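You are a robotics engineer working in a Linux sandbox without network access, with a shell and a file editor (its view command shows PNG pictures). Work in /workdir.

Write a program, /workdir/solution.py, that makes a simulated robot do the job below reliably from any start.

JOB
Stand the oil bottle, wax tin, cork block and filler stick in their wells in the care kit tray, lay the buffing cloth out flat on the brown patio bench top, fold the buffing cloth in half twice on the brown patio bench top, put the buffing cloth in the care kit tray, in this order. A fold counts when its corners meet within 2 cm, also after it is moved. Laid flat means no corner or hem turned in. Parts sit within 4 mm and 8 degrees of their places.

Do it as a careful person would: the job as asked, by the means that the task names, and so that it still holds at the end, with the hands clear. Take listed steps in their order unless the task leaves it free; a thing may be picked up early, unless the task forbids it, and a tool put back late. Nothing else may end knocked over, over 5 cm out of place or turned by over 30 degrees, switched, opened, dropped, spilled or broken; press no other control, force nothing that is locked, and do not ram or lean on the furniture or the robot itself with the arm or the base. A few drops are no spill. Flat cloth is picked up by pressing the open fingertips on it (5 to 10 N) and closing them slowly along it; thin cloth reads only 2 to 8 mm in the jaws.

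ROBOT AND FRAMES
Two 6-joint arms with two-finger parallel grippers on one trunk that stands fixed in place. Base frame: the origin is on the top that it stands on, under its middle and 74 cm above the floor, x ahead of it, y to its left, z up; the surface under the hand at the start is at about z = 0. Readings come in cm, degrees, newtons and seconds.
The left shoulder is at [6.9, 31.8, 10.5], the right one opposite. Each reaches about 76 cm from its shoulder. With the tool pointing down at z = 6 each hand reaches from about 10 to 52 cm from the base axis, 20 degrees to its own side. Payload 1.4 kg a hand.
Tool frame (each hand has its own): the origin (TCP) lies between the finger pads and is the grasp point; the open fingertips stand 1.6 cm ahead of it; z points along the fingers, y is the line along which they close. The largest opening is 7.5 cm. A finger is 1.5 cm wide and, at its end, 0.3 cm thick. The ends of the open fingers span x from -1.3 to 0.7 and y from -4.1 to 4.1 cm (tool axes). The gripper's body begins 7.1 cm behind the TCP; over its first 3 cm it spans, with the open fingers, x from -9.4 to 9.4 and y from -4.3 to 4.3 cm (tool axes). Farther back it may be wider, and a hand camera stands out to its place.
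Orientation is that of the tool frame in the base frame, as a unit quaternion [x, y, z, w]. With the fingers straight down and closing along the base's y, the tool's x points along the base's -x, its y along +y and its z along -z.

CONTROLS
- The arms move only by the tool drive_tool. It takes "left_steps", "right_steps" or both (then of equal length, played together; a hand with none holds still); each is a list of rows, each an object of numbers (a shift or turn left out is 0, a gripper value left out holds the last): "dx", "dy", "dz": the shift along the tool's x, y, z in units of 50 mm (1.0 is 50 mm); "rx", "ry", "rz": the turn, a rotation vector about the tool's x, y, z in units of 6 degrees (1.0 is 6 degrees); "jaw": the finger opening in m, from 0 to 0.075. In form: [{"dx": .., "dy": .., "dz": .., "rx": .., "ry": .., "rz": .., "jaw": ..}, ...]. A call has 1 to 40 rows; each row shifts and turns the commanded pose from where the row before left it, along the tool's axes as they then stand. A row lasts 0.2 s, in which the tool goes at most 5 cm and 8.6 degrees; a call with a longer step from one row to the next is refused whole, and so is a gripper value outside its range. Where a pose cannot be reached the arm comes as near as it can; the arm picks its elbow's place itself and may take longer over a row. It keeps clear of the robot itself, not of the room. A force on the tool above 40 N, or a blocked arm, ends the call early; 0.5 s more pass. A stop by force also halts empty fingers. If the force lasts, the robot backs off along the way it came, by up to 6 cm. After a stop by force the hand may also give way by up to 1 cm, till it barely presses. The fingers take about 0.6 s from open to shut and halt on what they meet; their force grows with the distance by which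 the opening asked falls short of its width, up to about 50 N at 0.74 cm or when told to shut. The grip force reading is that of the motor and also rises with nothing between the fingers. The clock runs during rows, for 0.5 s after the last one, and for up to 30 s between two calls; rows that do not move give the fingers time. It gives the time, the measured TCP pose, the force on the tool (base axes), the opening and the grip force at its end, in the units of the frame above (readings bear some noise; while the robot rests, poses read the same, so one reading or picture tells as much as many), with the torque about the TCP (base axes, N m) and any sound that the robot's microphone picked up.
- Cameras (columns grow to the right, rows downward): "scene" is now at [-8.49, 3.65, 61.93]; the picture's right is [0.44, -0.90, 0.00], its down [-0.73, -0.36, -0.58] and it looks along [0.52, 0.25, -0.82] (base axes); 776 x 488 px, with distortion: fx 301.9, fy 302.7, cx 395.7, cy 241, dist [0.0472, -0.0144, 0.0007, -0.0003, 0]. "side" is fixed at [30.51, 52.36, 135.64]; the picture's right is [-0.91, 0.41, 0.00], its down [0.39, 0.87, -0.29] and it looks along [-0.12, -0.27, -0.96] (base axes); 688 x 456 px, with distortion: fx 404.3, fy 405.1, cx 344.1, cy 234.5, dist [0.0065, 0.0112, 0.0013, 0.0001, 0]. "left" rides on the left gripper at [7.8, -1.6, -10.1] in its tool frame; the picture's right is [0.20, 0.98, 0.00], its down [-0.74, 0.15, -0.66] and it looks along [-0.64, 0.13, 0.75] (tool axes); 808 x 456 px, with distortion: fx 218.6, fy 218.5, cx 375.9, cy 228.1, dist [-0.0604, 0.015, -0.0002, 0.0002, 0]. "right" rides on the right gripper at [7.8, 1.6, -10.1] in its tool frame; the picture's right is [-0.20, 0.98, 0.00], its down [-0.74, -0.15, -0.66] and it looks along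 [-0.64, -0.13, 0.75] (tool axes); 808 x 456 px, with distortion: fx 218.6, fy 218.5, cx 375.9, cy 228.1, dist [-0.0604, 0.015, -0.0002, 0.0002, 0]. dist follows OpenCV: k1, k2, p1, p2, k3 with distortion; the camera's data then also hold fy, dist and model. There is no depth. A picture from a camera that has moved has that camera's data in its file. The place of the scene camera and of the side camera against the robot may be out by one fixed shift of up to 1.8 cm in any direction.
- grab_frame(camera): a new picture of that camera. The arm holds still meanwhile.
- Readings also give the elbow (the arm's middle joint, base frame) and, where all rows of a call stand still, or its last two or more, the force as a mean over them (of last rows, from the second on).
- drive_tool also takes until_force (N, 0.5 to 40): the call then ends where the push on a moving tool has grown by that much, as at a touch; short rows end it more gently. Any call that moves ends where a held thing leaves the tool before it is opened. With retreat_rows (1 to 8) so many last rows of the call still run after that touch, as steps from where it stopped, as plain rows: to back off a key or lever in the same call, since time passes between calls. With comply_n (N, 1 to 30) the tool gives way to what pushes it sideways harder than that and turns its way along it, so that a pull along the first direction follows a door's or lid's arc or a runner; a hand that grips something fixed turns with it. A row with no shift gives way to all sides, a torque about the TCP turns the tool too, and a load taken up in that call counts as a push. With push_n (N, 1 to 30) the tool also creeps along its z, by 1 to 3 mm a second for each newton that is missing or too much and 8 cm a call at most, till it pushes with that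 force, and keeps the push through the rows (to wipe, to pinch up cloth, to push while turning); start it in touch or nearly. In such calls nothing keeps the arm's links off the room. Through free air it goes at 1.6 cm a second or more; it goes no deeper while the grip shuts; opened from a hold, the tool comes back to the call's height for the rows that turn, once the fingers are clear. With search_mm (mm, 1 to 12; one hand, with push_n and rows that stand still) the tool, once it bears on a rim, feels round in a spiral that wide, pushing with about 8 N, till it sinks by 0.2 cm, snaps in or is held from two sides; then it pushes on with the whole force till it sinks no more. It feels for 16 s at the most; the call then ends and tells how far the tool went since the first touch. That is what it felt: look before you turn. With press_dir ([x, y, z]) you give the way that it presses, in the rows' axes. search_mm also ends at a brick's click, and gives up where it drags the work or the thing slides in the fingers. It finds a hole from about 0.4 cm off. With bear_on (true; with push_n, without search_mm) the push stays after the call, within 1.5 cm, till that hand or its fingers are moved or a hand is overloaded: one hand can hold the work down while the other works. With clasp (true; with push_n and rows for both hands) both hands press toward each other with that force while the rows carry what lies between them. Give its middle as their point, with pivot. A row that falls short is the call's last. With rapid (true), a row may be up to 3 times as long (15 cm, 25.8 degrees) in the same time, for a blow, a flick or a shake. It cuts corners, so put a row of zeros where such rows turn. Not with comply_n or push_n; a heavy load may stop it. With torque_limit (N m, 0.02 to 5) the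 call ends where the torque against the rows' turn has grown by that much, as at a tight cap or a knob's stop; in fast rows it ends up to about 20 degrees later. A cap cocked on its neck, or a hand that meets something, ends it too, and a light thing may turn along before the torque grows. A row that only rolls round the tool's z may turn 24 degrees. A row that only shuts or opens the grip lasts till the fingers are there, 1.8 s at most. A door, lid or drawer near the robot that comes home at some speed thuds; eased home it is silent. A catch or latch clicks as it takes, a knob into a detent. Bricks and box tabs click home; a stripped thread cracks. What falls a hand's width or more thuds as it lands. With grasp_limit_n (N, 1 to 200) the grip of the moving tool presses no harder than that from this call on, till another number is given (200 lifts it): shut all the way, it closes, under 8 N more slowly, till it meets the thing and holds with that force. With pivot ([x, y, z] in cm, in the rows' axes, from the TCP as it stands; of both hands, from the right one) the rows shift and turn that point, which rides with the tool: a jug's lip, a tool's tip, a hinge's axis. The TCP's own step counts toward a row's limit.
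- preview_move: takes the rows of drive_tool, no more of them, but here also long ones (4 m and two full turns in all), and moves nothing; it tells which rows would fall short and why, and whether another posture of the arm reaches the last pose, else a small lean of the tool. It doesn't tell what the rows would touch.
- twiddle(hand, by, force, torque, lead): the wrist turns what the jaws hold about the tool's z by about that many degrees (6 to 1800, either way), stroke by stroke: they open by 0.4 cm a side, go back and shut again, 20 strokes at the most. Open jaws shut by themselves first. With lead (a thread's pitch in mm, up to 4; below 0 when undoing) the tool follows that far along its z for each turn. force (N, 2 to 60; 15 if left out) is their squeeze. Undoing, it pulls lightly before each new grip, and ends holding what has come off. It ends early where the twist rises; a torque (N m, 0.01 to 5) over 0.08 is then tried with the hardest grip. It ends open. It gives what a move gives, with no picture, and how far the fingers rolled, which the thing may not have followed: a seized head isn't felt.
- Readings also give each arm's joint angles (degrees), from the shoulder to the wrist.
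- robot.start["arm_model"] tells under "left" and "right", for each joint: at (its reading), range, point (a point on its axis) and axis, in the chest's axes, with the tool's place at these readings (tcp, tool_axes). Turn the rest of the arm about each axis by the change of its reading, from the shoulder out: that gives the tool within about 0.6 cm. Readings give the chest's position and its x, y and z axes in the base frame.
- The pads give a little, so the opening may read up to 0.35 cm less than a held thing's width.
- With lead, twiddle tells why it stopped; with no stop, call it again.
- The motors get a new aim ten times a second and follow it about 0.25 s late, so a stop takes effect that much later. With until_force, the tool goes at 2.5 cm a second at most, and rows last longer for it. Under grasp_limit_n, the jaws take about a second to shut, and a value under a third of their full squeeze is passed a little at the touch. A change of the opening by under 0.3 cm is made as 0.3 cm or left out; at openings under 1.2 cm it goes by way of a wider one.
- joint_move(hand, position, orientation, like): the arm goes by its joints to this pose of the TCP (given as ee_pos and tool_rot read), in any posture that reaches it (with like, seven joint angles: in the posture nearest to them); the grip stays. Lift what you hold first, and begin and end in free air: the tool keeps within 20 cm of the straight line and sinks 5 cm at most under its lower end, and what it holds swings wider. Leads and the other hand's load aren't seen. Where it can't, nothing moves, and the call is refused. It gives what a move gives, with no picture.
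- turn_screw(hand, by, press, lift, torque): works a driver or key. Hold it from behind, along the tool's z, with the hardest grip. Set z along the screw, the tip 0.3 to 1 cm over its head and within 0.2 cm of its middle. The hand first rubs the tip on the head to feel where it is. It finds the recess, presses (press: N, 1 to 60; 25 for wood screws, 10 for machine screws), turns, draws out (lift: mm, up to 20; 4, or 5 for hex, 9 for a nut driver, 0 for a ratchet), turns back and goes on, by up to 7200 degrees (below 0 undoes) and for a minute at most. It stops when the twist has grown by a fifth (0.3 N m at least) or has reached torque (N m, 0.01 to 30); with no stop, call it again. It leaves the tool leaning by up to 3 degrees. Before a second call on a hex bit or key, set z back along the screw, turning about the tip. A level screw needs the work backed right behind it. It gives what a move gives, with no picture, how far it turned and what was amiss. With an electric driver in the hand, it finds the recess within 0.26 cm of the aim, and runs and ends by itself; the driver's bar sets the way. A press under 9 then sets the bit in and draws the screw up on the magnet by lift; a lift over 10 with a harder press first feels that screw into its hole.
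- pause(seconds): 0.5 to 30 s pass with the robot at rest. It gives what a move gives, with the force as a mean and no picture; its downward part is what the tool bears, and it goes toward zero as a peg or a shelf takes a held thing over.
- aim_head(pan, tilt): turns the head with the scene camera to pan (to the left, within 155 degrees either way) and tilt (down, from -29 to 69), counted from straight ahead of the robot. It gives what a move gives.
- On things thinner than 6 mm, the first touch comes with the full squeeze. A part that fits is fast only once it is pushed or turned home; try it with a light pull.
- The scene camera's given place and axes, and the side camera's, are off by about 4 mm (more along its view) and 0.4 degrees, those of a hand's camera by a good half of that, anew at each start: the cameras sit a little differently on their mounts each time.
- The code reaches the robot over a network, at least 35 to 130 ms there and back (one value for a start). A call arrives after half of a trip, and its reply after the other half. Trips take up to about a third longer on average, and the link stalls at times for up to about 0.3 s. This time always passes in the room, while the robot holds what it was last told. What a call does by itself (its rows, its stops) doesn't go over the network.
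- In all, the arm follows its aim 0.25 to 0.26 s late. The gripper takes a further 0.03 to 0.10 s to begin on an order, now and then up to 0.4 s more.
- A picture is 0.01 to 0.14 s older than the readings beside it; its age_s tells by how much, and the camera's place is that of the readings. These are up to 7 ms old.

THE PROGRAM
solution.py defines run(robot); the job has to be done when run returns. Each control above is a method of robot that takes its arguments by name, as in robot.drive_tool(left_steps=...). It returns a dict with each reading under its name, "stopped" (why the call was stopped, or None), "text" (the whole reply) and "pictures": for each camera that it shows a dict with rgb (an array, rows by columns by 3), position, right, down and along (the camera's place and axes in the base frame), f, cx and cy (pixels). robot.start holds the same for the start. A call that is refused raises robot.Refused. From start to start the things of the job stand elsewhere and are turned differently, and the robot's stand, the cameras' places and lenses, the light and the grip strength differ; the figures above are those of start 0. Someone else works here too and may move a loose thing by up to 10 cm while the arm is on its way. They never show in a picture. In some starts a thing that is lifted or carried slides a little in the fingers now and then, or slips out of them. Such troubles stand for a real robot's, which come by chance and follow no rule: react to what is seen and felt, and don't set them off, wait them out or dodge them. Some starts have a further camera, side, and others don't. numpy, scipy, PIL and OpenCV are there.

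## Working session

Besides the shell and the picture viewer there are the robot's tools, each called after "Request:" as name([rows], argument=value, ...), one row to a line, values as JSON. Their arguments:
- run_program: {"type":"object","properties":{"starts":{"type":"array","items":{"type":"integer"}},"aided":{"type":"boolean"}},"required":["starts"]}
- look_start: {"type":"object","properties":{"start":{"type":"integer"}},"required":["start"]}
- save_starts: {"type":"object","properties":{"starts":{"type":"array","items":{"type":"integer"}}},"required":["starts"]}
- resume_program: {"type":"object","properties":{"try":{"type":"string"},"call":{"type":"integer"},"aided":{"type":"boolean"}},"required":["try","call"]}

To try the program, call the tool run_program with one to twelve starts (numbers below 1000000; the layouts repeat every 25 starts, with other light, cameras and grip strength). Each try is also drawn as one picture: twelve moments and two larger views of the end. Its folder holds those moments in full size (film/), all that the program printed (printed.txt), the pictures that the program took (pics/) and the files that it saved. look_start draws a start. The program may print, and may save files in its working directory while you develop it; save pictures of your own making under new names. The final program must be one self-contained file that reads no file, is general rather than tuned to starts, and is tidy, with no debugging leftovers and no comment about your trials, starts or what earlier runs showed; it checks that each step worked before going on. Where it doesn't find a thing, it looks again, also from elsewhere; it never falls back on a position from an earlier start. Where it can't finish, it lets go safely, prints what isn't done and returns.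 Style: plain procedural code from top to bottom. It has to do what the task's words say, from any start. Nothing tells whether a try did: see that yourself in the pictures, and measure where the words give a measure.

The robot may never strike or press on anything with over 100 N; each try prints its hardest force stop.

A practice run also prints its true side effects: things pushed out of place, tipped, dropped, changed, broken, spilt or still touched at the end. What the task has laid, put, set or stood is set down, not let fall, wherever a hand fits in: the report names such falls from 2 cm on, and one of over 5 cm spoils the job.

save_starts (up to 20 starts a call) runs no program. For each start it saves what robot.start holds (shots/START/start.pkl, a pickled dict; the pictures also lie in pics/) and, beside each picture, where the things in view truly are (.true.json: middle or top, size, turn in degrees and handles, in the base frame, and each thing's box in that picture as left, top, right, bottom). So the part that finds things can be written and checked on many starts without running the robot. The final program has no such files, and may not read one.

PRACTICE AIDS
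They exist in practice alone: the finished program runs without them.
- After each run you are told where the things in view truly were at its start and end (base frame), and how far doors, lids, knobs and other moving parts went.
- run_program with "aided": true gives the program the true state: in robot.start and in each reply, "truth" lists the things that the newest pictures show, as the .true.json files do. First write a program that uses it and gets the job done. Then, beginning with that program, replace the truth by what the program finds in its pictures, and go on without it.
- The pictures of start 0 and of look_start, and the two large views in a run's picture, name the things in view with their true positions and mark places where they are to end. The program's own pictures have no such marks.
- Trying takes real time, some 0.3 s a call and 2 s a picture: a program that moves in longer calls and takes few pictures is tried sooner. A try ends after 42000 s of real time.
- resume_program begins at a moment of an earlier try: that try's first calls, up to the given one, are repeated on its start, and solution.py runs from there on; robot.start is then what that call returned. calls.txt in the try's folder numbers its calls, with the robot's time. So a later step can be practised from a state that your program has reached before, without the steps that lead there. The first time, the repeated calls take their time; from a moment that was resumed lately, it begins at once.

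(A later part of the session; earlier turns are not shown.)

```bash
cd /workdir/dev/src; sed -n 22,50p 20_hand.py; cat 70_cloth.py 72_pinch.py
```

```text
    view.hidden[int(project(view, body, mount)[:, 1].min()) + 40:] = True


def hand_points(job, hand, opening):
    """Points all over the fingers, what they hold, the gripper's body and its camera, in the tool's frame."""
    points = [job.load[hand], box_corners(np.linspace(-9.4, 1.2, 7), np.linspace(-4.8, 4.8, 7), (-7.1, -10.0, -13.0)),
              box_corners((-8.0, -4.4, -0.8), (-3.5, 0.0, 3.5), (-16.0, -19.0)),
              job.mount[hand][0] + box_corners(*[(-1.7, 0.0, 1.7)] * 3)]
    for side in (-1, 1):
        tip, root = finger_corners(side, opening).reshape(2, 4, 3)
        for share in np.linspace(0, 1, 8):
            level = tip + (root - tip) * share
            points += [level, (level[:2] + level[2:]) / 2]
    return np.concatenate(points)


def distance_to(thing, points):
    """How far points are from a thing: a cylinder or a box, with its pose at the middle of its foot."""
    local = (points - thing.pose[0]) @ thing.pose[1]
    if len(thing.size) == 1:
        beyond = np.stack([np.linalg.norm(local[..., :2], axis=-1) - thing.size[0],
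                           np.abs(local[..., 2] - thing.height / 2) - thing.height / 2], -1)
    else:
        beyond = np.abs(local) - (*thing.size, thing.height)
    return np.linalg.norm(np.maximum(beyond, 0), axis=-1) + np.minimum(beyond.max(-1), 0)


def obstacles(job):
    """The camera's pole, the arms' feet, the tray's walls and the parts as far as they are known, these with a berth."""
# --------------------------------------------------------------------------- seeing the cloth


def yellowness(view):
    """Near 1 on the cloth, near 0 on wood and on white."""
    r, g, b = cv2.split(smooth(view, 0.7))
    return np.clip(((g - b) / (g + b + 12) - 0.2) / 0.24, 0, 1) * np.clip((g / (r + 3) - 0.56) / 0.08, 0, 1)


def cloth_hue(view):
    """Like yellowness, but for close views, in which the cloth turns pale where it is seen at a slant."""
    r, g, b = cv2.split(smooth(view, 0.7))
    hue, sure = (g - b) / (np.abs(r - b) + 6), yellowness(view) > 0.9
    return np.clip(1 + (hue - (np.median(hue[sure]) if sure.any() else 0.7)) / 0.24, 0, 1) * (g - b > 0.14 * (g + b))


def cloth_shape(job, view, z=0.2, cell=0.2):
    """The largest yellow patch, the tin aside, mapped on the level z, or None. Its outline runs anticlockwise."""
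    tin = PARTS[1]
    hide_part(view, tin, seat_pose(job, tin))
    ground = grid_points((-25, 75), (-75, 100), cell, z)
    mask = sample(yellowness(view) * ~view.hidden, project(view, ground)) > 0.5
    mask = cv2.morphologyEx(mask.astype(np.uint8), cv2.MORPH_OPEN, np.ones((3, 3)))
    mask = cv2.morphologyEx(mask, cv2.MORPH_CLOSE, np.ones((5, 5)))
    contour = max(cv2.findContours(mask, cv2.RETR_EXTERNAL, cv2.CHAIN_APPROX_NONE)[0], key=cv2.contourArea, default=None)
    if contour is None or cv2.contourArea(contour) * cell ** 2 < 40:
        return None
    mask = cv2.drawContours(np.zeros_like(mask), [contour], 0, 1, -1)
    points = ground[mask > 0][:, :2]
    return SimpleNamespace(outline=ground[contour[:, 0, 1], contour[:, 0, 0], :2], points=points, middle=points.mean(0),
                           cover=len(points) * (cell / CLOTH_SIDE) ** 2, cell=cell, origin=ground[0, 0, :2], level=z,
                           depth=cv2.distanceTransform(mask, cv2.DIST_L2, 5) * cell)


def depth_in(shape, points):
    """How far points lie inside the shape's outline."""
    return sample(shape.depth, ((points - shape.origin) / shape.cell)[..., ::-1])


def see_cloth(job):
    """Get the arms out of the way and look for the cloth: on the bench first, then to the sides."""
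    park(job)
    shape = cloth_shape(job, look_towards(job, (36, -18)))
    if shape and shape.middle[1] < 25:
        return shape
    travel(job, {"left": rest_pose(job, "left", 0)})
    for place in ((10, 60), (30, 40), (30, -45)):
        shape = cloth_shape(job, look_towards(job, place))
        if shape:
            return shape
    raise Trouble("the cloth isn't in sight")


def bench_edge(job):
    """The x at which the reddish bench top ends ahead of the robot."""
    park(job)
    view, ground = look_towards(job, (36, -18)), grid_points((45, 75), (-36, -6), 0.25)
    r, g, _ = cv2.split(smooth(view, 1.0))
    redness = np.median(sample(np.log((r + 3) / (g + 3)), project(view, ground)), axis=1)
    return ground[4 + np.argmax(redness[:-8] - redness[8:]), 0, 0]


def hem_pixels(view, yellow, points, normals, reach):
    """Which of these points of an outline have the cloth's edge within reach along their normals, and the edge's pixels."""
    pixels = project(view, points[:, None] + np.linspace(-reach, reach, 41)[:, None] * normals[:, None])
    inside = sample(yellow, pixels) > 0.5
    found = visible(view, pixels).all(1) & inside[:, :2].all(1) & ~inside[:, -2:].any(1)
    return found, project(view, points + ((inside.mean(1) - 0.5) * 2 * reach)[:, None] * normals)[found]


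def aim_by_cloth(job, hand, shape):
    """Correct where the fingertips are reckoned to be, by the cloth's outline in the hand's picture."""
    job.errors[hand][6:9] -= job.aim[hand]
    job.aim[hand] = np.zeros(3)
    view, tip = look(job, hand), tip_of(tool(job, hand))
    reckoned, yellow, change = view.pose, cloth_hue(view), np.zeros(6)
    along = np.roll(shape.outline, -4, 0) - np.roll(shape.outline, 4, 0)
    normals = np.c_[along[:, 1], -along[:, 0], np.zeros(len(along))] / (np.linalg.norm(along, axis=1)[:, None] + 1e-9)
    points = np.c_[shape.outline, np.full(len(along), shape.level)]
    near = np.flatnonzero(np.linalg.norm(points - tip, axis=1) < 27)[::4]
    for reach in (2.4, 1.4, 1.0):
        found, pixels = hem_pixels(view, yellow, points[near], normals[near], reach)
        if found.sum() < 8:
            return
        seen, facing = points[near[found]], normals[near[found]]

        def misfit(change):
            view.pose = nudge(reckoned, change)
            off = ((on_plane(view, pixels, shape.level) - seen) * facing).sum(1)
            return np.r_[off / (0.15 + np.linalg.norm(seen - tip, axis=1) / 70), change / (0.5, 0.5, 0.2, 0.3, 0.3, 0.5)]

        change = least_squares(misfit, change, loss="soft_l1", max_nfev=15).x
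        view.pose = nudge(reckoned, change)
    job.aim[hand] = at_height(compose(view.pose, compose(invert(reckoned), (tip, np.eye(3))))[0] - tip, 0)
    job.errors[hand][6:9] += job.aim[hand]
    job.trace("aim", hand, job.aim[hand], change[2:], found.sum(), round(np.median(np.abs(misfit(change))), 1))


def cloth_reach(job, hand, line):
    """How far the cloth reaches to the left and to the right of a line through the fingertips, by the hand's camera."""
    view, frame = look(job, hand), (at_height(tip_of(tool(job, hand)), 0.2), rot_z(line))
    band, yellow = grid_points((0, 4), (8, 23), 0.1) * (1 if hand == "left" else -1, 1, 1), cloth_hue(view)
    inside = [sample(yellow, project(view, place_points(frame, band * (1, side, 1)))) > 0.5 for side in (1, -1)]
    return [8 + 0.1 * np.median(np.cumprod(rows | np.roll(rows, -6, 1) & (np.arange(rows.shape[1]) < 140), 1).sum(1)) for rows in inside]


def sharp_corners(outline, most=125):
    """Indices of the points where an outline turns a corner of at most so many degrees."""
    ahead, behind = np.roll(outline, -18, 0) - outline, np.roll(outline, 18, 0) - outline
    angles = np.degrees(np.arctan2(ahead[:, 0] * behind[:, 1] - ahead[:, 1] * behind[:, 0], (ahead * behind).sum(1))) % 360
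    angles += np.arange(len(angles)) * 1e-6
    least = np.min([np.roll(angles, shift) for shift in range(-15, 16)], axis=0)
    return np.flatnonzero((angles == least) & (angles < most))


def stretches(outline, corners, first, way):
    """Stretches of an outline from one of its corners, one way round: where each ends, how far it bows, and if at a corner."""
    order = (first + way * np.arange(len(outline) // 2)) % len(outline)
    points = outline[order] - outline[first]
    lengths = np.linalg.norm(points, axis=1) + 1e-9
    inward = way * np.tril(points[:, None, 0] * points[:, 1] - points[:, None, 1] * points[:, 0]) / lengths[:, None]
    bows = np.maximum(-inward, inward / 2).max(1)
    ends = {*np.flatnonzero(np.isin(order, corners)), *(np.argmax(lengths > length) for length in (21, 24.5, 28, 31.5))}
    return [(outline[order[end]], bows[end], order[end] in corners) for end in ends if 19 < lengths[end] < CLOTH_SIDE + 3]


def four_sides(shape):
    """The quadrilateral that fits a shape: its corners, anticlockwise from the far left, the sides that follow them,
    and how much cloth is missing at each corner."""
    centre, size, angle = cv2.minAreaRect(shape.outline.astype(np.float32))
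    corners = cv2.boxPoints((centre, size, angle)).astype(float)
    turn = wrap(angle, 90)
    corners = corners[np.argsort([(heading(corner - centre) - turn) % 360 for corner in corners])]
    for band in (4.0, 2.0, 1.2):
        lines = []
        for a, b in zip(corners, np.roll(corners, -1, 0)):
            along, out = (shape.outline - a) @ unit(b - a) / norm(b - a), (shape.outline - a) @ direction(heading(b - a) - 90)
            points = shape.outline[(np.abs(along - 0.5) < 0.42) & (np.abs(out) < band)]
            dx, dy, x, y = cv2.fitLine(np.r_[points, [a, b]].astype(np.float32), cv2.DIST_L1, 0, 0.01, 0.01).ravel()
            lines.append((-dy, dx, dy * x - dx * y))
        crossings = np.cross(np.roll(lines, 1, 0), lines)
        corners = crossings[:, :2] / crossings[:, 2:]
    gaps = np.linalg.norm(shape.points - corners[:, None], axis=-1).min(1)
    return SimpleNamespace(corners=corners, sides=np.linalg.norm(np.roll(corners, -1, 0) - corners, axis=1), gaps=gaps)
# --------------------------------------------------------------------------- pinching the cloth


def pinch_pose(job, hand, point, yaw, room=1.2):
    """The most upright clear pose with level fingertips on a point and the tool turned to a heading, or None."""
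    level = float(ground_level(job, at_height(point, 0)))
    for pitch in sorted(range(-36, 41, 4), key=lambda pitch: abs(pitch - 1)):
        poses = [tip_pose(at_height(point, level + z), attitude(yaw, pitch)) for z in (0, 4)]
        if all(joints_for(job, hand, pose, 6) is not None for pose in poses) and clearance(job, hand, poses, 5).min() > room:
            return poses[0]
    return None


def pinch_near(job, hand, shape, target, yaw, margin, skews):
    """The cost and pose of the best pinch near a point of the outline, with both fingertips well on the cloth.

    skews gives the cost of each turn of the tool away from the heading yaw.
    """
    points = shape.points[np.linalg.norm(shape.points - target, axis=1) < 8]
    options = []
    for skew, cost in skews.items():
        across = direction(yaw + skew + 90) * PINCH_OPENING / 2
        fits = np.min([depth_in(shape, points + side * across) for side in (-1, 0, 1)], axis=0) > margin
        if fits.any():
            point = points[np.argmin(np.linalg.norm(points - target, axis=1) + 100 * ~fits)]
            pose = pinch_pose(job, hand, point, yaw + skew)
            if pose:
                failures = sum(norm(point - spot) < 2.5 for spot in job.failed_spots)
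                options.append((cost + norm(point - target) + 5 * (1 + pose[1][2, 2]) + 4 * failures, pose))
    return min(options, key=lambda option: option[0], default=(math.inf, None))


def yaw_of(pose):
    return wrap(heading(pose[1][:, 1]) - 90)


def press(job, spots, forces, heights=(1.2, 0.7, 0.3, 0.1), shares=(0.2, 0.5, 0.8, 1)):
    """Bring the fingertips down at these poses and bear down with growing shares of these forces."""
    follow(job, {hand: [must_reach(job, hand, above(pose, z)) for z in (*heights, *[0.1] * len(shares))] for hand, pose in spots.items()},
           forces={hand: np.r_[np.zeros(len(heights)), shares] * forces[hand] for hand in spots})


def shut_along(job, spots, forces, opening, pressed=True, squeeze=200):
    """Close the pressed fingertips slowly to an opening; should a call be stopped, press again and go on."""
    for _ in range(8):
        try:
            if not pressed:
                press(job, spots, forces, (), (0.6, 1))
            steps = 1 + int(max(width(job, hand) - opening for hand in spots) / 0.45)
            return set_jaws(job, {hand: np.linspace(width(job, hand), opening, steps + 1)[1:] if opening else [0] * 3
                                  for hand in spots}, grasp_limit_n=squeeze)
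        except Trouble:
            pressed = False


def pinch(job, spots, forces, gathered=1.3, squeeze=200):
    """Press the open fingertips on the cloth at these poses and close them along it, easing off for the last squeeze."""
    press(job, spots, forces)
    shut_along(job, spots, forces, gathered)
    shut_along(job, spots, dict.fromkeys(spots, 4.0), 0, False, squeeze)


def holds_cloth(job, hand):
    return 0.185 < width(job, hand) < 3


def check_grips(job):
    if not all(holds_cloth(job, hand) for hand in HANDS):
        raise Trouble("the cloth has slipped from the fingers")


def let_go(job, hands, opening=PINCH_OPENING, rise=6.0):
    """Open the fingers and lift them off the cloth."""
    set_jaws(job, {hand: [opening] for hand in hands})
    carry(job, {hand: [tip_of(tool(job, hand)) + rise * UP] for hand in hands}, step=2)


def stroke(job, spots, shifts, jaws=None, force=3.0, rise=6.0):
    """Press the fingertips lightly on the cloth at these poses and slide them along the bench."""
    paths = {}
    for hand, pose in spots.items():
        poses = [pose] + [nearest_pose(job, hand, tip_of(pose) + at_height(share * shifts[hand], 0.1), pose[1], job.q[hand])
                          for share in np.linspace(0.2, 1, 5)]
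        last = np.argmin(np.r_[clearance(job, hand, poses[1:], PINCH_OPENING + 0.5), 0] > 0.9)
        paths[hand] = [must_reach(job, hand, poses[min(k, last)]) for k in range(1, 6)]
    follow(job, paths, jaws, dict.fromkeys(paths, [force] * 5))
    carry(job, {hand: [tip_of(tool(job, hand)) + rise * UP] for hand in spots}, step=2)


def hover(job, shape, spots, opening):
    """Take the hands over poses on the cloth, and let their cameras correct their aim by its shape, if that is given."""
    travel(job, {hand: above(pose, 4) for hand, pose in spots.items()}, dict.fromkeys(spots, opening))
    if shape:
        note(job, job.robot.pause(seconds=0.5))
        for hand in spots:
            aim_by_cloth(job, hand, shape)


def take(job, shape, spots, aim=True):
    """Pinch the cloth at these poses; a hand that comes up empty tries again a little further in."""
    job.failed_spots += [tip_of(pose)[:2] for pose in spots.values()]
    hover(job, shape if aim else None, spots, PINCH_OPENING)
    for attempt in range(1, 4):
        come_to(job, {hand: above(pose, 1.6) for hand, pose in spots.items()})
        pinch(job, spots, dict.fromkeys(spots, 7.0))
        spots = {hand: (pose[0] + at_height(0.6 * unit(shape.middle - tip_of(pose)[:2]), 0), pose[1])
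                 for hand, pose in spots.items() if not holds_cloth(job, hand)}
        if not spots:
            return
        let_go(job, spots, PINCH_OPENING + 0.4 * attempt, 3.5)
    raise Trouble("the fingers don't get hold of the cloth")


def landing_pose(job, hand, point, yaw):
    """A clear pose with level fingertips on a point, turned from this heading by as little as the arm needs."""
    for turn in sorted(range(-112, 113, 8), key=abs):
        pose = pinch_pose(job, hand, point, yaw + turn, 1.5)
        if pose:
            return pose
    raise Trouble(f"the {hand} hand can't get down at {np.round(point, 1)}")


def lay_start(landing, way, height, swing=0.0):
    """Where the fingertips wait before they lay the cloth along a way that ends at the landing pose."""
    return tip_of(landing) + at_height(swing * unit(way) - way, height + swing / 4)


def draw_down(job, landings, way, height, swing=0.0, profile=SWOOP):
    """Draw the hanging cloth down along the bench; a swing back first makes its lower edge land further behind."""
    shares, levels = np.array(profile)
    curve = np.c_[np.outer(shares - 1, way), np.maximum(levels * height, 1.5)]
    lengths = np.r_[0, np.cumsum(np.linalg.norm(np.diff(curve, axis=0), axis=1))]
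    marks = np.r_[np.arange(0 if swing else 2, lengths[-1] - 4, 3.9), lengths[-1] - np.array([3.5, 1.6, 0.5, 0])]
    offsets = [at_height(share * swing * unit(way) - way, height + swing / 4) for share in (0.62, 0.24) if swing]
    offsets += list(np.array([np.interp(marks, lengths, values) for values in curve.T]).T)
    paths = {}
    for hand, landing in landings.items():
        start, paths[hand] = tool(job, hand), [job.q[hand]]
        for offset, share in zip(offsets, np.clip((np.arange(len(offsets)) - 1) / (len(offsets) - 4), 0, 1)):
            pose = nearest_pose(job, hand, tip_of(landing) + offset, blend(start, landing, share)[1], paths[hand][-1])
            paths[hand].append(must_reach(job, hand, pose))
    follow(job, {hand: path[1:] for hand, path in paths.items()})


def put_cloth_down(job):
    """After a mishap, lower what the hands may still hold, beside the tray or where they are, and get them clear."""
    for _ in range(4):
        tips = {hand: tip_of(tool(job, hand)) for hand in HANDS}
        high = {hand: tip for hand, tip in tips.items() if width(job, hand) < 3 and tip[2] > 6}
        try:
            if high:
                middle = np.mean(list(high.values()), axis=0)
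                shift = at_height((36, -20) if len(high) == 2 or "right" in high else (30, left_lane(job) - 8), middle[2]) - middle
                shift *= middle[1] < 40
                carry(job, {hand: [tip + shift, at_height(tip + shift, 4)] for hand, tip in high.items()},
                      {hand: attitude(bearing(hand, tip + shift), 20) for hand, tip in high.items()})
            low = [hand for hand in HANDS if width(job, hand) < 3 or tip_of(tool(job, hand))[2] < 3]
            return let_go(job, low) if low else None
        except Trouble:
            pass
    set_jaws(job, {hand: [PINCH_OPENING] for hand in HANDS})
```

```bash
cd /workdir/dev/src; cat 74_flatten.py 76_fold.py 90_run.py
```

```text
# --------------------------------------------------------------------------- laying the cloth out


def left_lane(job):
    """The y along which the left hand works beside the tray."""
    return min(place_points(job.tray, box_corners((-16.5, 16.5), (-12.8, 12.8), (0,)))[:, 1].min() - 6, -3.0)


def hem_place(job, hand, outward, apart):
    """Where a hand ends up that lays the cloth outward, as far as the left arm reaches, or inward."""
    lane = left_lane(job)
    far = ARM_BASE["left"][0] + math.sqrt(56.5 ** 2 - min(45.0, ARM_BASE["left"][1] - lane) ** 2)
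    return np.array([far if outward else 21.5, lane - apart * (hand == "right")])


def round_base(hand, radius, angle, z):
    return at_height(ARM_BASE[hand][:2] + radius * direction(angle), z)


def draw_out(job, shape):
    """Lift the cloth by an outlying tip and draw it out along the bench; gives the way that its tail points."""
    options = []
    for tip, hand in itertools.product(shape.outline[sharp_corners(shape.outline, 150)], HANDS):
        yaw = bearing(hand, tip) + wrap(heading(tip - shape.middle) - bearing(hand, tip), 180)
        cost, pose = pinch_near(job, hand, shape, tip, yaw, 1.6, {skew: abs(skew) / 30 for skew in range(-75, 76, 25)})
        options.append((cost - norm(tip - shape.middle) + 4 * (hand == "left"), hand, pose))
    _, hand, pose = min(options, key=lambda option: option[0], default=(0, None, None))
    if not pose:
        raise Trouble("the cloth is out of reach")
    take(job, shape, {hand: pose}, aim=False)
    head = np.array((20, -22) if hand == "left" else (24, -36))
    way, landing = head - (53, left_lane(job) - 1), landing_pose(job, hand, head, bearing(hand, head))
    start, finish = bearing(hand, pose[0]), lay_start(landing, way, 47)
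    carry(job, {hand: [at_height(tip_of(pose), 20), round_base(hand, 29, start, 55)]}, {hand: attitude(start, 20)}, 3.5)
    arc = [easy_pose(job, hand, round_base(hand, 28, angle, 56), pitch=60) for angle in np.linspace(start, bearing(hand, finish), 4)[1:]]
    follow(job, joint_paths(job, {hand: arc}))
    carry(job, {hand: [finish]}, {hand: landing[1]})
    note(job, job.robot.pause(seconds=2))
    draw_down(job, {hand: landing}, way, 47)
    let_go(job, [hand])
    return -unit(way)


def skew_costs(job, hand, outward):
    """The drawback of each turn of the jaws against the hem: askew they hold badly, and one that the arm
    can't keep till the end twists the corner."""
    skews = np.arange(-105 if hand == "left" else -45, 106, 15)
    kept = np.array([skew for skew in skews if pinch_pose(job, hand, hem_place(job, hand, outward, 31), skew, 1.5)] + [360])
    return {skew: 1.2 * abs(math.sin(math.radians(2 * skew))) + abs(skew) / 150 + np.abs(kept - skew).min() / 14 for skew in skews}


def plan_lay(job, shape, ends, skews):
    """How the left and the right hand take the cloth at two points of its outline and which way they lay it, or None."""
    yaw = wrap(heading(ends[0] - ends[1]) - 90)
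    outward = (shape.middle - ends[0]) @ direction(yaw) < 0
    if abs(yaw) > 120:
        return None
    costs, poses = zip(*(pinch_near(job, hand, shape, end, yaw, 1.2, skews[hand, outward]) for hand, end in zip(HANDS, ends)))
    if not all(poses) or any(arm_gap(job, {hand: must_reach(job, hand, raised(job, hand, pose, height))
                                           for hand, pose in zip(HANDS, poses)}) < 3 for height in (0, 13)):
        return None
    return SimpleNamespace(cost=sum(costs) + (not outward), spots=dict(zip(HANDS, poses)), yaw=yaw, outward=outward, ends=ends)


def choose_hold(job, shape, trail):
    """The plan to lift the cloth by a corner that has trailed, and as much of a hem beside it as lies open; or None."""
    edge, holds, best = shape.outline, [], (-math.inf, None)
    corners = sharp_corners(edge, 135)
    skews = {key: skew_costs(job, *key) for key in itertools.product(HANDS, (True, False))}
    for first, way in itertools.product(corners, (1, -1)):
        lag = (edge[corners] @ trail).max() - edge[first] @ trail
        for end, bow, at_corner in stretches(edge, corners, first, way):
            length = norm(end - edge[first])
            merit = min(length, CLOTH_SIDE) - 1.2 * max(0, lag - 2) - 2.5 * max(0, bow - 0.9 - 0.04 * length) + 5 * (at_corner and length > 31)
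            holds += [(merit + 4 * (length < 31), (edge[first], end)), (merit, (end, edge[first]))]
    for merit, ends in sorted(holds, key=lambda hold: -hold[0]):
        plan = plan_lay(job, shape, ends, skews) if merit - 6 > max(best[0], -5) else None
        if plan and merit - plan.cost > best[0]:
            best = merit - plan.cost, plan
    job.trace("hold", round(best[0], 1))
    return best[1]


def hands_apart(job):
    return norm(tip_of(tool(job, "left")) - tip_of(tool(job, "right")))


def stretch(job):
    """Draw the right hand away till the taut cloth holds it back; gives the distance between the hands."""
    tip, apart = tip_of(tool(job, "right")), hands_apart(job)
    for extra in np.arange(1.5, 1.25 * CLOTH_SIDE - apart, 1.5):
        carry(job, {"right": [tip - (0, extra, 0)]})
        if apart + extra - hands_apart(job) > 1.3:
            break
    return hands_apart(job)


def lay_out(job, shape, plan):
    """Lift the cloth with both hands, stretch it and draw it down on the bench; gives the way that its tail points."""
    def landings(apart):
        return {hand: landing_pose(job, hand, hem_place(job, hand, plan.outward, apart), yaw_of(plan.spots[hand]) - plan.yaw) for hand in HANDS}

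    take(job, shape, plan.spots)
    start, height, swing, profile = (24, 33, 11, SWOOP) if plan.outward else (job.edge + 1.5, 36.5, 0, DRAG)
    way = np.array([hem_place(job, "left", plan.outward, 0)[0] - start, 0])
    spots, routes = landings(max(hands_apart(job) - 1, 17)), {}
    carry(job, {hand: [at_height(tip_of(tool(job, hand)), 13)] for hand in HANDS})
    for hand in HANDS:
        first, last = tip_of(tool(job, hand)), lay_start(spots[hand], way, height, swing)
        routes[hand] = [at_height((first + last) / 2, 27), last]
    carry(job, routes, {hand: spots[hand][1] for hand in HANDS})
    spots = landings(stretch(job) - 0.3)
    job.trace("apart", round(hands_apart(job), 1), [(round(wrap(yaw_of(plan.spots[h]) - plan.yaw)), round(yaw_of(spots[h]))) for h in HANDS])
    check_grips(job)
    draw_down(job, spots, way, height, swing, profile)
    press(job, spots, dict.fromkeys(HANDS, 3.0), (0.8, 0.3))
    # The inner fingers stay put while the outer ones spread the corners.
    spread = {hand: spots[hand][1][:2, 1] * np.clip(spots[hand][1][:2, 1] @ (2 * np.sign(way[0]), side), -2.4, 2.4)
              for hand, side in zip(HANDS, (1.2, -2.4))}
    stroke(job, spots, spread, dict.fromkeys(HANDS, np.linspace(1.3, PINCH_OPENING + 0.5, 5)))
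    return -unit(way)


def smooth_out(job, shape, quad):
    """Stroke the cloth outward over each corner, which also lays a bent one down, while the other hand holds the opposite one."""
    for corners in (quad.corners[[1, 3]], quad.corners[[0, 2]]):
        ways = {hand: unit(corner - corners.mean(0)) for hand, corner in zip(HANDS, corners)}
        spots = {hand: landing_pose(job, hand, corner - 5.5 * ways[hand], bearing(hand, corner)) for hand, corner in zip(HANDS, corners)}
        hover(job, shape if corners[0, 0] < corners[1, 0] else None, spots, 1.3)
        for stroking, holding in (HANDS, HANDS[::-1]):
            press(job, spots, {stroking: 2.0, holding: 7.0})
            stroke(job, {stroking: spots[stroking]}, {stroking: 5.8 * ways[stroking]}, force=2.0, rise=2.5)
            glide(job, {stroking: [above(spots[stroking], 2.5)], holding: [above(spots[holding], 2.5)]})


def lay_flat(job):
    """Lift and lay the cloth, each time by corners that trailed the time before, till it is seen to lie flat.

    When that brings no gain, a hem or corner is tucked under: then the cloth is turned round, or turned over.
    """
    trail, smoothed, best, stalls = np.zeros(2), 0, 0.0, 0
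    for _ in range(30):
        try:
            shape = see_cloth(job)
            job.hook("flat", shape)
            best, stalls = (shape.cover, 0) if shape.cover > best + 0.03 else (best, stalls + 1)
            quad = four_sides(shape) if shape.cover > 0.87 else None
            if quad and (quad.sides.min() < 32 or abs(wrap(heading(quad.corners[0] - quad.corners[1]))) > 15):
                quad = None
            if quad and quad.gaps.max() < 1.0 and shape.cover > 0.92 and quad.sides.min() > 33.3:
                return shape
            if quad and smoothed < 2 and quad.gaps.max() < 4:
                smoothed += 1
                smooth_out(job, shape, quad)
                continue
            turn_over, smoothed = bool(quad) and quad.gaps.max() >= 1.0, 0
            if stalls >= 3 and 0.55 < shape.cover < 0.87 and best < 0.87:
                trail, best = np.zeros(2), 0.0
                job.trace("turn round")
                slide(job, shape.middle, np.array([37.0, -22.0]), -80, {"left": 9 * direction(130), "right": -9 * direction(130)}, 0, 5.0)
                continue
            plan = choose_hold(job, shape, np.array([1.0, 0.0]) if turn_over else trail) if shape.middle[1] < 25 else None
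            if plan:
                plan.outward &= not turn_over
                job.trace("lay", np.array(plan.ends).round().tolist(), round(plan.yaw), plan.outward, "OVER" * int(turn_over))
            trail = lay_out(job, shape, plan) if plan else draw_out(job, shape)
            job.failed_spots = []
        except Trouble as trouble:
            job.trace("TROUBLE", trouble)
            put_cloth_down(job)
    raise Trouble("the cloth doesn't come to lie flat")
# --------------------------------------------------------------------------- folding and stowing the cloth


def facing_side(shape, angle):
    """The middle of a four-sided shape's side that faces most nearly a heading, that of the side opposite, and
    the heading which the first one faces."""
    corners = four_sides(shape).corners
    middles = (corners + np.roll(corners, -1, 0)) / 2
    side = np.argmax([unit(middles[k] - middles[k - 2]) @ direction(angle) for k in range(4)])
    return middles[side], middles[side - 2], heading(middles[side] - middles[side - 2])


def centre_on(job, shape, spots, line):
    """Hover over poses on a line across the cloth; gives them shifted to where it reaches equally far on both sides."""
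    hover(job, shape, spots, RIDGE_OPENING)
    centred = {}
    for hand, (position, axes) in spots.items():
        left, right = cloth_reach(job, hand, line)
        across = at_height(direction(line + 90), 0)
        shift = (tip_of(tool(job, hand)) - tip_of(spots[hand])) @ across + (left - right) / 2
        job.trace("  centre", hand, round(left, 1), round(right, 1), round(shift, 1))
        centred[hand] = position + across * shift * (abs(shift) < 1.2 and abs(left + right - CLOTH_SIDE) < 2), axes
    return centred


def raise_ridge(job, spots, force, *grip):
    """Pinch up the cloth at these poses."""
    come_to(job, {hand: above(pose, 1.6) for hand, pose in spots.items()})
    pinch(job, spots, dict.fromkeys(spots, force), *grip)
    if not all(holds_cloth(job, hand) for hand in spots):
        raise Trouble("the fingers don't get hold of the cloth's middle")


def check_halves(job, spots, line):
    """Lift the pinched line a little; the cloth has to slope down from it equally far on both sides."""
    carry(job, {hand: [at_height(tip_of(pose), 7)] for hand, pose in spots.items()}, step=2)
    note(job, job.robot.pause(seconds=0.5))
    reach = np.array([cloth_reach(job, hand, line) for hand in HANDS])
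    job.trace("  tent", reach.round(1).tolist())
    job.hook("tent")
    if np.abs(reach[:, 0] - reach[:, 1]).max() > 1.9:
        raise Trouble("the cloth isn't held by its middle")


def drape(job, spots, line, lane, lean):
    """Lift the cloth by the line between two pinches till its halves hang together, and draw it down towards the robot."""
    check_halves(job, spots, line)
    first, apart = tip_of(spots["left"])[:2], norm((tip_of(spots["left"]) - tip_of(spots["right"]))[:2])

    def move(stops):
        routes = {hand: [] for hand in HANDS}
        for (point, z, share), hand in itertools.product(stops, HANDS):
            angle = line + share * (-89 - line)
            tip = at_height(point + (hand == "right") * (apart + 0.3 + 0.7 * share) * direction(angle), z)
            axes = rot(at_height(share * lean * direction(angle), 0)) @ rot_z(angle - line) @ spots[hand][1]
            routes[hand].append(nearest_pose(job, hand, tip, axes, job.q[hand]))
        follow(job, joint_paths(job, routes, 2), apart=-1.5)

    start = np.array([46.0, lane])
    move([(first + way * (start - first), z, share) for way, z, share in ((0, 11, 0.2), (0.1, 15, 0.5), (0.3, 19, 0.8), (1, 20, 1))])
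    check_grips(job)
    move([(np.array([job.edge + 1.5, lane]), 20, 1)])
    note(job, job.robot.pause(seconds=1))
    job.hook("hang")
    move([(np.array([x, lane]), z, 1) for x, z in ((job.edge + 1.5, 11), (job.edge - 4, 10), (job.edge - 21, 9), (29, 4.5))])
    set_jaws(job, dict.fromkeys(HANDS, [PINCH_OPENING]))
    carry(job, {hand: [tip_of(tool(job, hand)) + (0, side, 5), tip_of(tool(job, hand)) + (3, 4 * side, 9)]
                for hand, side in zip(HANDS, (1, -1))}, step=2)


def see_fold(job, length, excess=2.2, gap=2.5):
    """Look at the folded cloth, which has to be a rectangle of that length, without layers that stand out."""
    shape = see_cloth(job)
    job.hook("fold", shape)
    quad = four_sides(shape)
    off = np.sort(quad.sides) - (FOLDED_SIDE, FOLDED_SIDE, length, length)
    if off.min() < -3 or off.max() > excess or quad.gaps.max() > gap:
        raise Trouble("the fold has come out askew")
    return shape


def fold_once(job, shape):
    """Fold the flat cloth by the middles of its side hems; the fold ends up towards the robot."""
    left, right, angle = facing_side(shape, 90)
    line = angle - 180
    spots = {"left": pinch_pose(job, "left", left + 1.6 * direction(line), line),
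             "right": pinch_pose(job, "right", right - 1.6 * direction(line), angle)}
    if not all(spots.values()):
        slide(job, shape.middle, shape.middle - (0, 3), 0, {"right": 14 * direction(line)}, 7.5, 5.0)
        raise Trouble("the cloth is out of reach")
    spots = centre_on(job, shape, spots, line)
    # Bearing down draws the far-stretched left arm back a little.
    spots["left"] = nudge(spots["left"], (0.45, 0, 0, 0, 0, 0))
    raise_ridge(job, spots, 7.0)
    drape(job, spots, line, left_lane(job), 30)
    return see_fold(job, CLOTH_SIDE)


def slide(job, start, goal, turn, touches, opening, force):
    """Press fingertips on the cloth at these offsets from a point, and slide that to a goal with a turn.

    The hands draw apart a little on the way, which keeps the cloth taut.
    """
    def pose(hand, yaw, pitch, share, z=0.1):
        point = start + share * (goal - start) + rot_z(share * turn)[:2, :2] @ touches[hand] * (1 + 0.12 * share ** 0.7)
        axes = attitude(yaw + (share - 0.5) * turn)
        return nearest_pose(job, hand, at_height(point, z), rot(-pitch * rot_z(bearing(hand, point))[:, 1]) @ axes)

    def options(hand):
        for offset, pitch in itertools.product(range(-60, 61, 30), (0, 20)):
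            yaw = bearing(hand, tip_of(pose(hand, 0, 0, 0.5))) + offset
            poses = [pose(hand, yaw, pitch, share) for share in (0, 0.5, 1)]
            twist = max(abs(wrap(yaw_of(p) - yaw - share * turn)) for p, share in zip(poses, (-0.5, 0, 0.5)))
            merit = min(3, clearance(job, hand, poses, opening + 1).min()) - twist / 8 - pitch / 60 - abs(offset) / 600
            yield SimpleNamespace(hand=hand, merit=merit, stance=(hand, yaw, pitch), joints=[must_reach(job, hand, p) for p in poses])

    def merit(choice):
        return sum(option.merit for option in choice) + min(
            4, *(arm_gap(job, {**job.q, **{option.hand: option.joints[k] for option in choice}}) for k in range(3)))

    stances = {option.hand: option.stance for option in max(itertools.product(*map(options, touches)), key=merit)}
    shares = eased(max(3, norm(goal - start) + 0.22 * abs(turn)) / 1.5 + 1)
    travel(job, {hand: pose(*stance, 0, 3.5) for hand, stance in stances.items()}, dict.fromkeys(stances, opening))
    press(job, {hand: pose(*stance, 0) for hand, stance in stances.items()}, dict.fromkeys(stances, force))
    follow(job, {hand: [must_reach(job, hand, pose(*stance, share)) for share in shares] for hand, stance in stances.items()},
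           forces=dict.fromkeys(stances, [force] * len(shares)))
    carry(job, {hand: [tip_of(tool(job, hand)) + 6 * UP] for hand in stances}, step=2)


def fold_again(job, shape):
    """Turn the halved cloth till both hands can get at its middle, and fold it there.

    It takes wide jaws, pressed hard, to raise a ridge of both layers, and a light grip not to squeeze the inner one out.
    """
    fold, hems, angle = facing_side(shape, 180)
    for _ in range(3):
        if abs(wrap(angle - 115)) < 7:
            break
        slide(job, (fold + hems) / 2, np.array([37.0, -21.0]), 1.05 * wrap(115 - angle),
              {hand: 3 * direction(angle) + 12 * direction(angle + side) for hand, side in zip(HANDS, (-90, 90))}, 0, 5.0)
        shape = see_fold(job, CLOTH_SIDE)
        fold, hems, angle = facing_side(shape, 125)
    line = wrap(angle - 180)
    # Bearing down hard shifts the hands a little towards the robot.
    ahead = 0.25 * direction(line + 90)
    spots = {"left": tip_pose(at_height(fold + ahead + 1.1 * direction(line), 0), attitude(line, 30)),
             "right": tip_pose(at_height(hems + ahead - 2.4 * direction(line), 0), attitude(line, -12))}
    hover(job, shape, spots, WIDE_OPENING)
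    raise_ridge(job, spots, 20.0, 1.6, 8)
    job.hook("shut")
    drape(job, spots, line, -13.0, 40)
    return see_fold(job, FOLDED_SIDE, 2.1, 1.0)


def fold_cloth(job):
    """Lay the cloth flat and fold it twice; a fold that goes wrong is begun again from the flat cloth."""
    job.edge = bench_edge(job)
    for _ in range(5):
        shape = lay_flat(job)
        try:
            return fold_again(job, fold_once(job, shape))
        except Trouble as trouble:
            job.trace("TROUBLE", trouble)
            problem = trouble
            put_cloth_down(job)
    raise Trouble(problem)


def pinch_fold(job, hand, point, angle):
    """Pinch a fold that faces a heading: one finger stays put on the cloth while the other scoops the fold up."""
    def pose(opening, z=0.1):
        tip = point - (3.2 - opening / 2) * direction(angle)
        return nearest_pose(job, hand, at_height(tip, z + ground_level(job, at_height(tip, 0))), attitude(angle - 90))

    travel(job, {hand: pose(RIDGE_OPENING, 4)}, {hand: RIDGE_OPENING})
    come_to(job, {hand: pose(RIDGE_OPENING, 1.6)})
    press(job, {hand: pose(RIDGE_OPENING, 0)}, {hand: 7.0})
    for _ in range(6):
        openings = np.linspace(width(job, hand), 1.3, 2 + int(max(0, width(job, hand) - 1.3) / 0.45))[1:]
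        try:
            follow(job, {hand: [must_reach(job, hand, pose(opening)) for opening in openings]}, {hand: openings}, {hand: [7.0] * len(openings)})
            break
        except Trouble:
            pass
    shut_along(job, {hand: pose(0.6, 0)}, {hand: 5.0}, 0, False)
    if not holds_cloth(job, hand):
        raise Trouble("the fingers don't get hold of the folded cloth")


def stow(job, shape):
    """Turn the folded cloth's last fold towards the tray, and draw it by that fold over the wall into the bay."""
    angle, problem = 180.0, "it doesn't stay in the bay"
    for _ in range(8):
        try:
            if shape is None:
                park(job)
                view = look_towards(job, job.tray[0] - (0, 10, 0))
                view.hidden = cv2.dilate(yellowness(view), np.ones((7, 7))) > 0.5
                follow_tray(job, view)
                shape = cloth_shape(job, view, 1.0) or see_cloth(job)
                job.hook("stow", shape)
            bay = compose(job.tray, (at_height(BAY_CENTRE, 0), np.eye(3)))
            if np.all(np.abs(place_points(invert(bay), np.c_[shape.outline, np.zeros(len(shape.outline))])[:, :2]) < np.add(BAY_HALF, 0.3)):
                return
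            fold, hems, angle = facing_side(shape, angle)
            x, y, _ = place_points(invert(bay), at_height(fold, 0))
            wall, shape = -TRAY_HALF[1], None
            turn = wrap(heading(bay[1][:, 1]) - angle)
            if y < wall and (abs(turn) > 15 or abs(x) > 4 or y > wall - 2.5):
                slide(job, (fold + hems) / 2, place_points(bay, (0, wall - 13, 0))[:2], 1.12 * turn, {"right": np.zeros(2)}, 7.5, 6.0)
                angle += turn
                continue
            pinch_fold(job, "left", fold, angle)
            route = [(x, y - 2, 3.5)] + [(0, along, 7) for along in (wall - 1, wall + 8, 5) if along > y] + [(0, 8, 3)]
            carry(job, {"left": place_points(bay, route)}, {"left": bay[1] @ DOWN}, 2)
            let_go(job, ["left"], 3.5)
        except Trouble as trouble:
            job.trace("TROUBLE", trouble)
            problem, shape = trouble, None
            let_go(job, [hand for hand in HANDS if tip_of(tool(job, hand))[2] < 10] or ["left"], 3.5)
    raise Trouble(problem)
# --------------------------------------------------------------------------- the job


def run(robot):
    job = begin(robot)
    undone = [f"stand the {part.name} in its well" for part in PARTS] + ["lay out and fold the cloth", "put the cloth in the tray"]
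    try:
        rise_clear(job)
        calibrate(job)
        for part in PARTS:
            stand_in_well(job, part)
            undone.pop(0)
        shape = fold_cloth(job)
        undone.pop(0)
        stow(job, shape)
        undone.pop(0)
        park(job)
    except Trouble as trouble:
        print(f"Stopped: {trouble}. Not done: {'; '.join(undone)}.")
```

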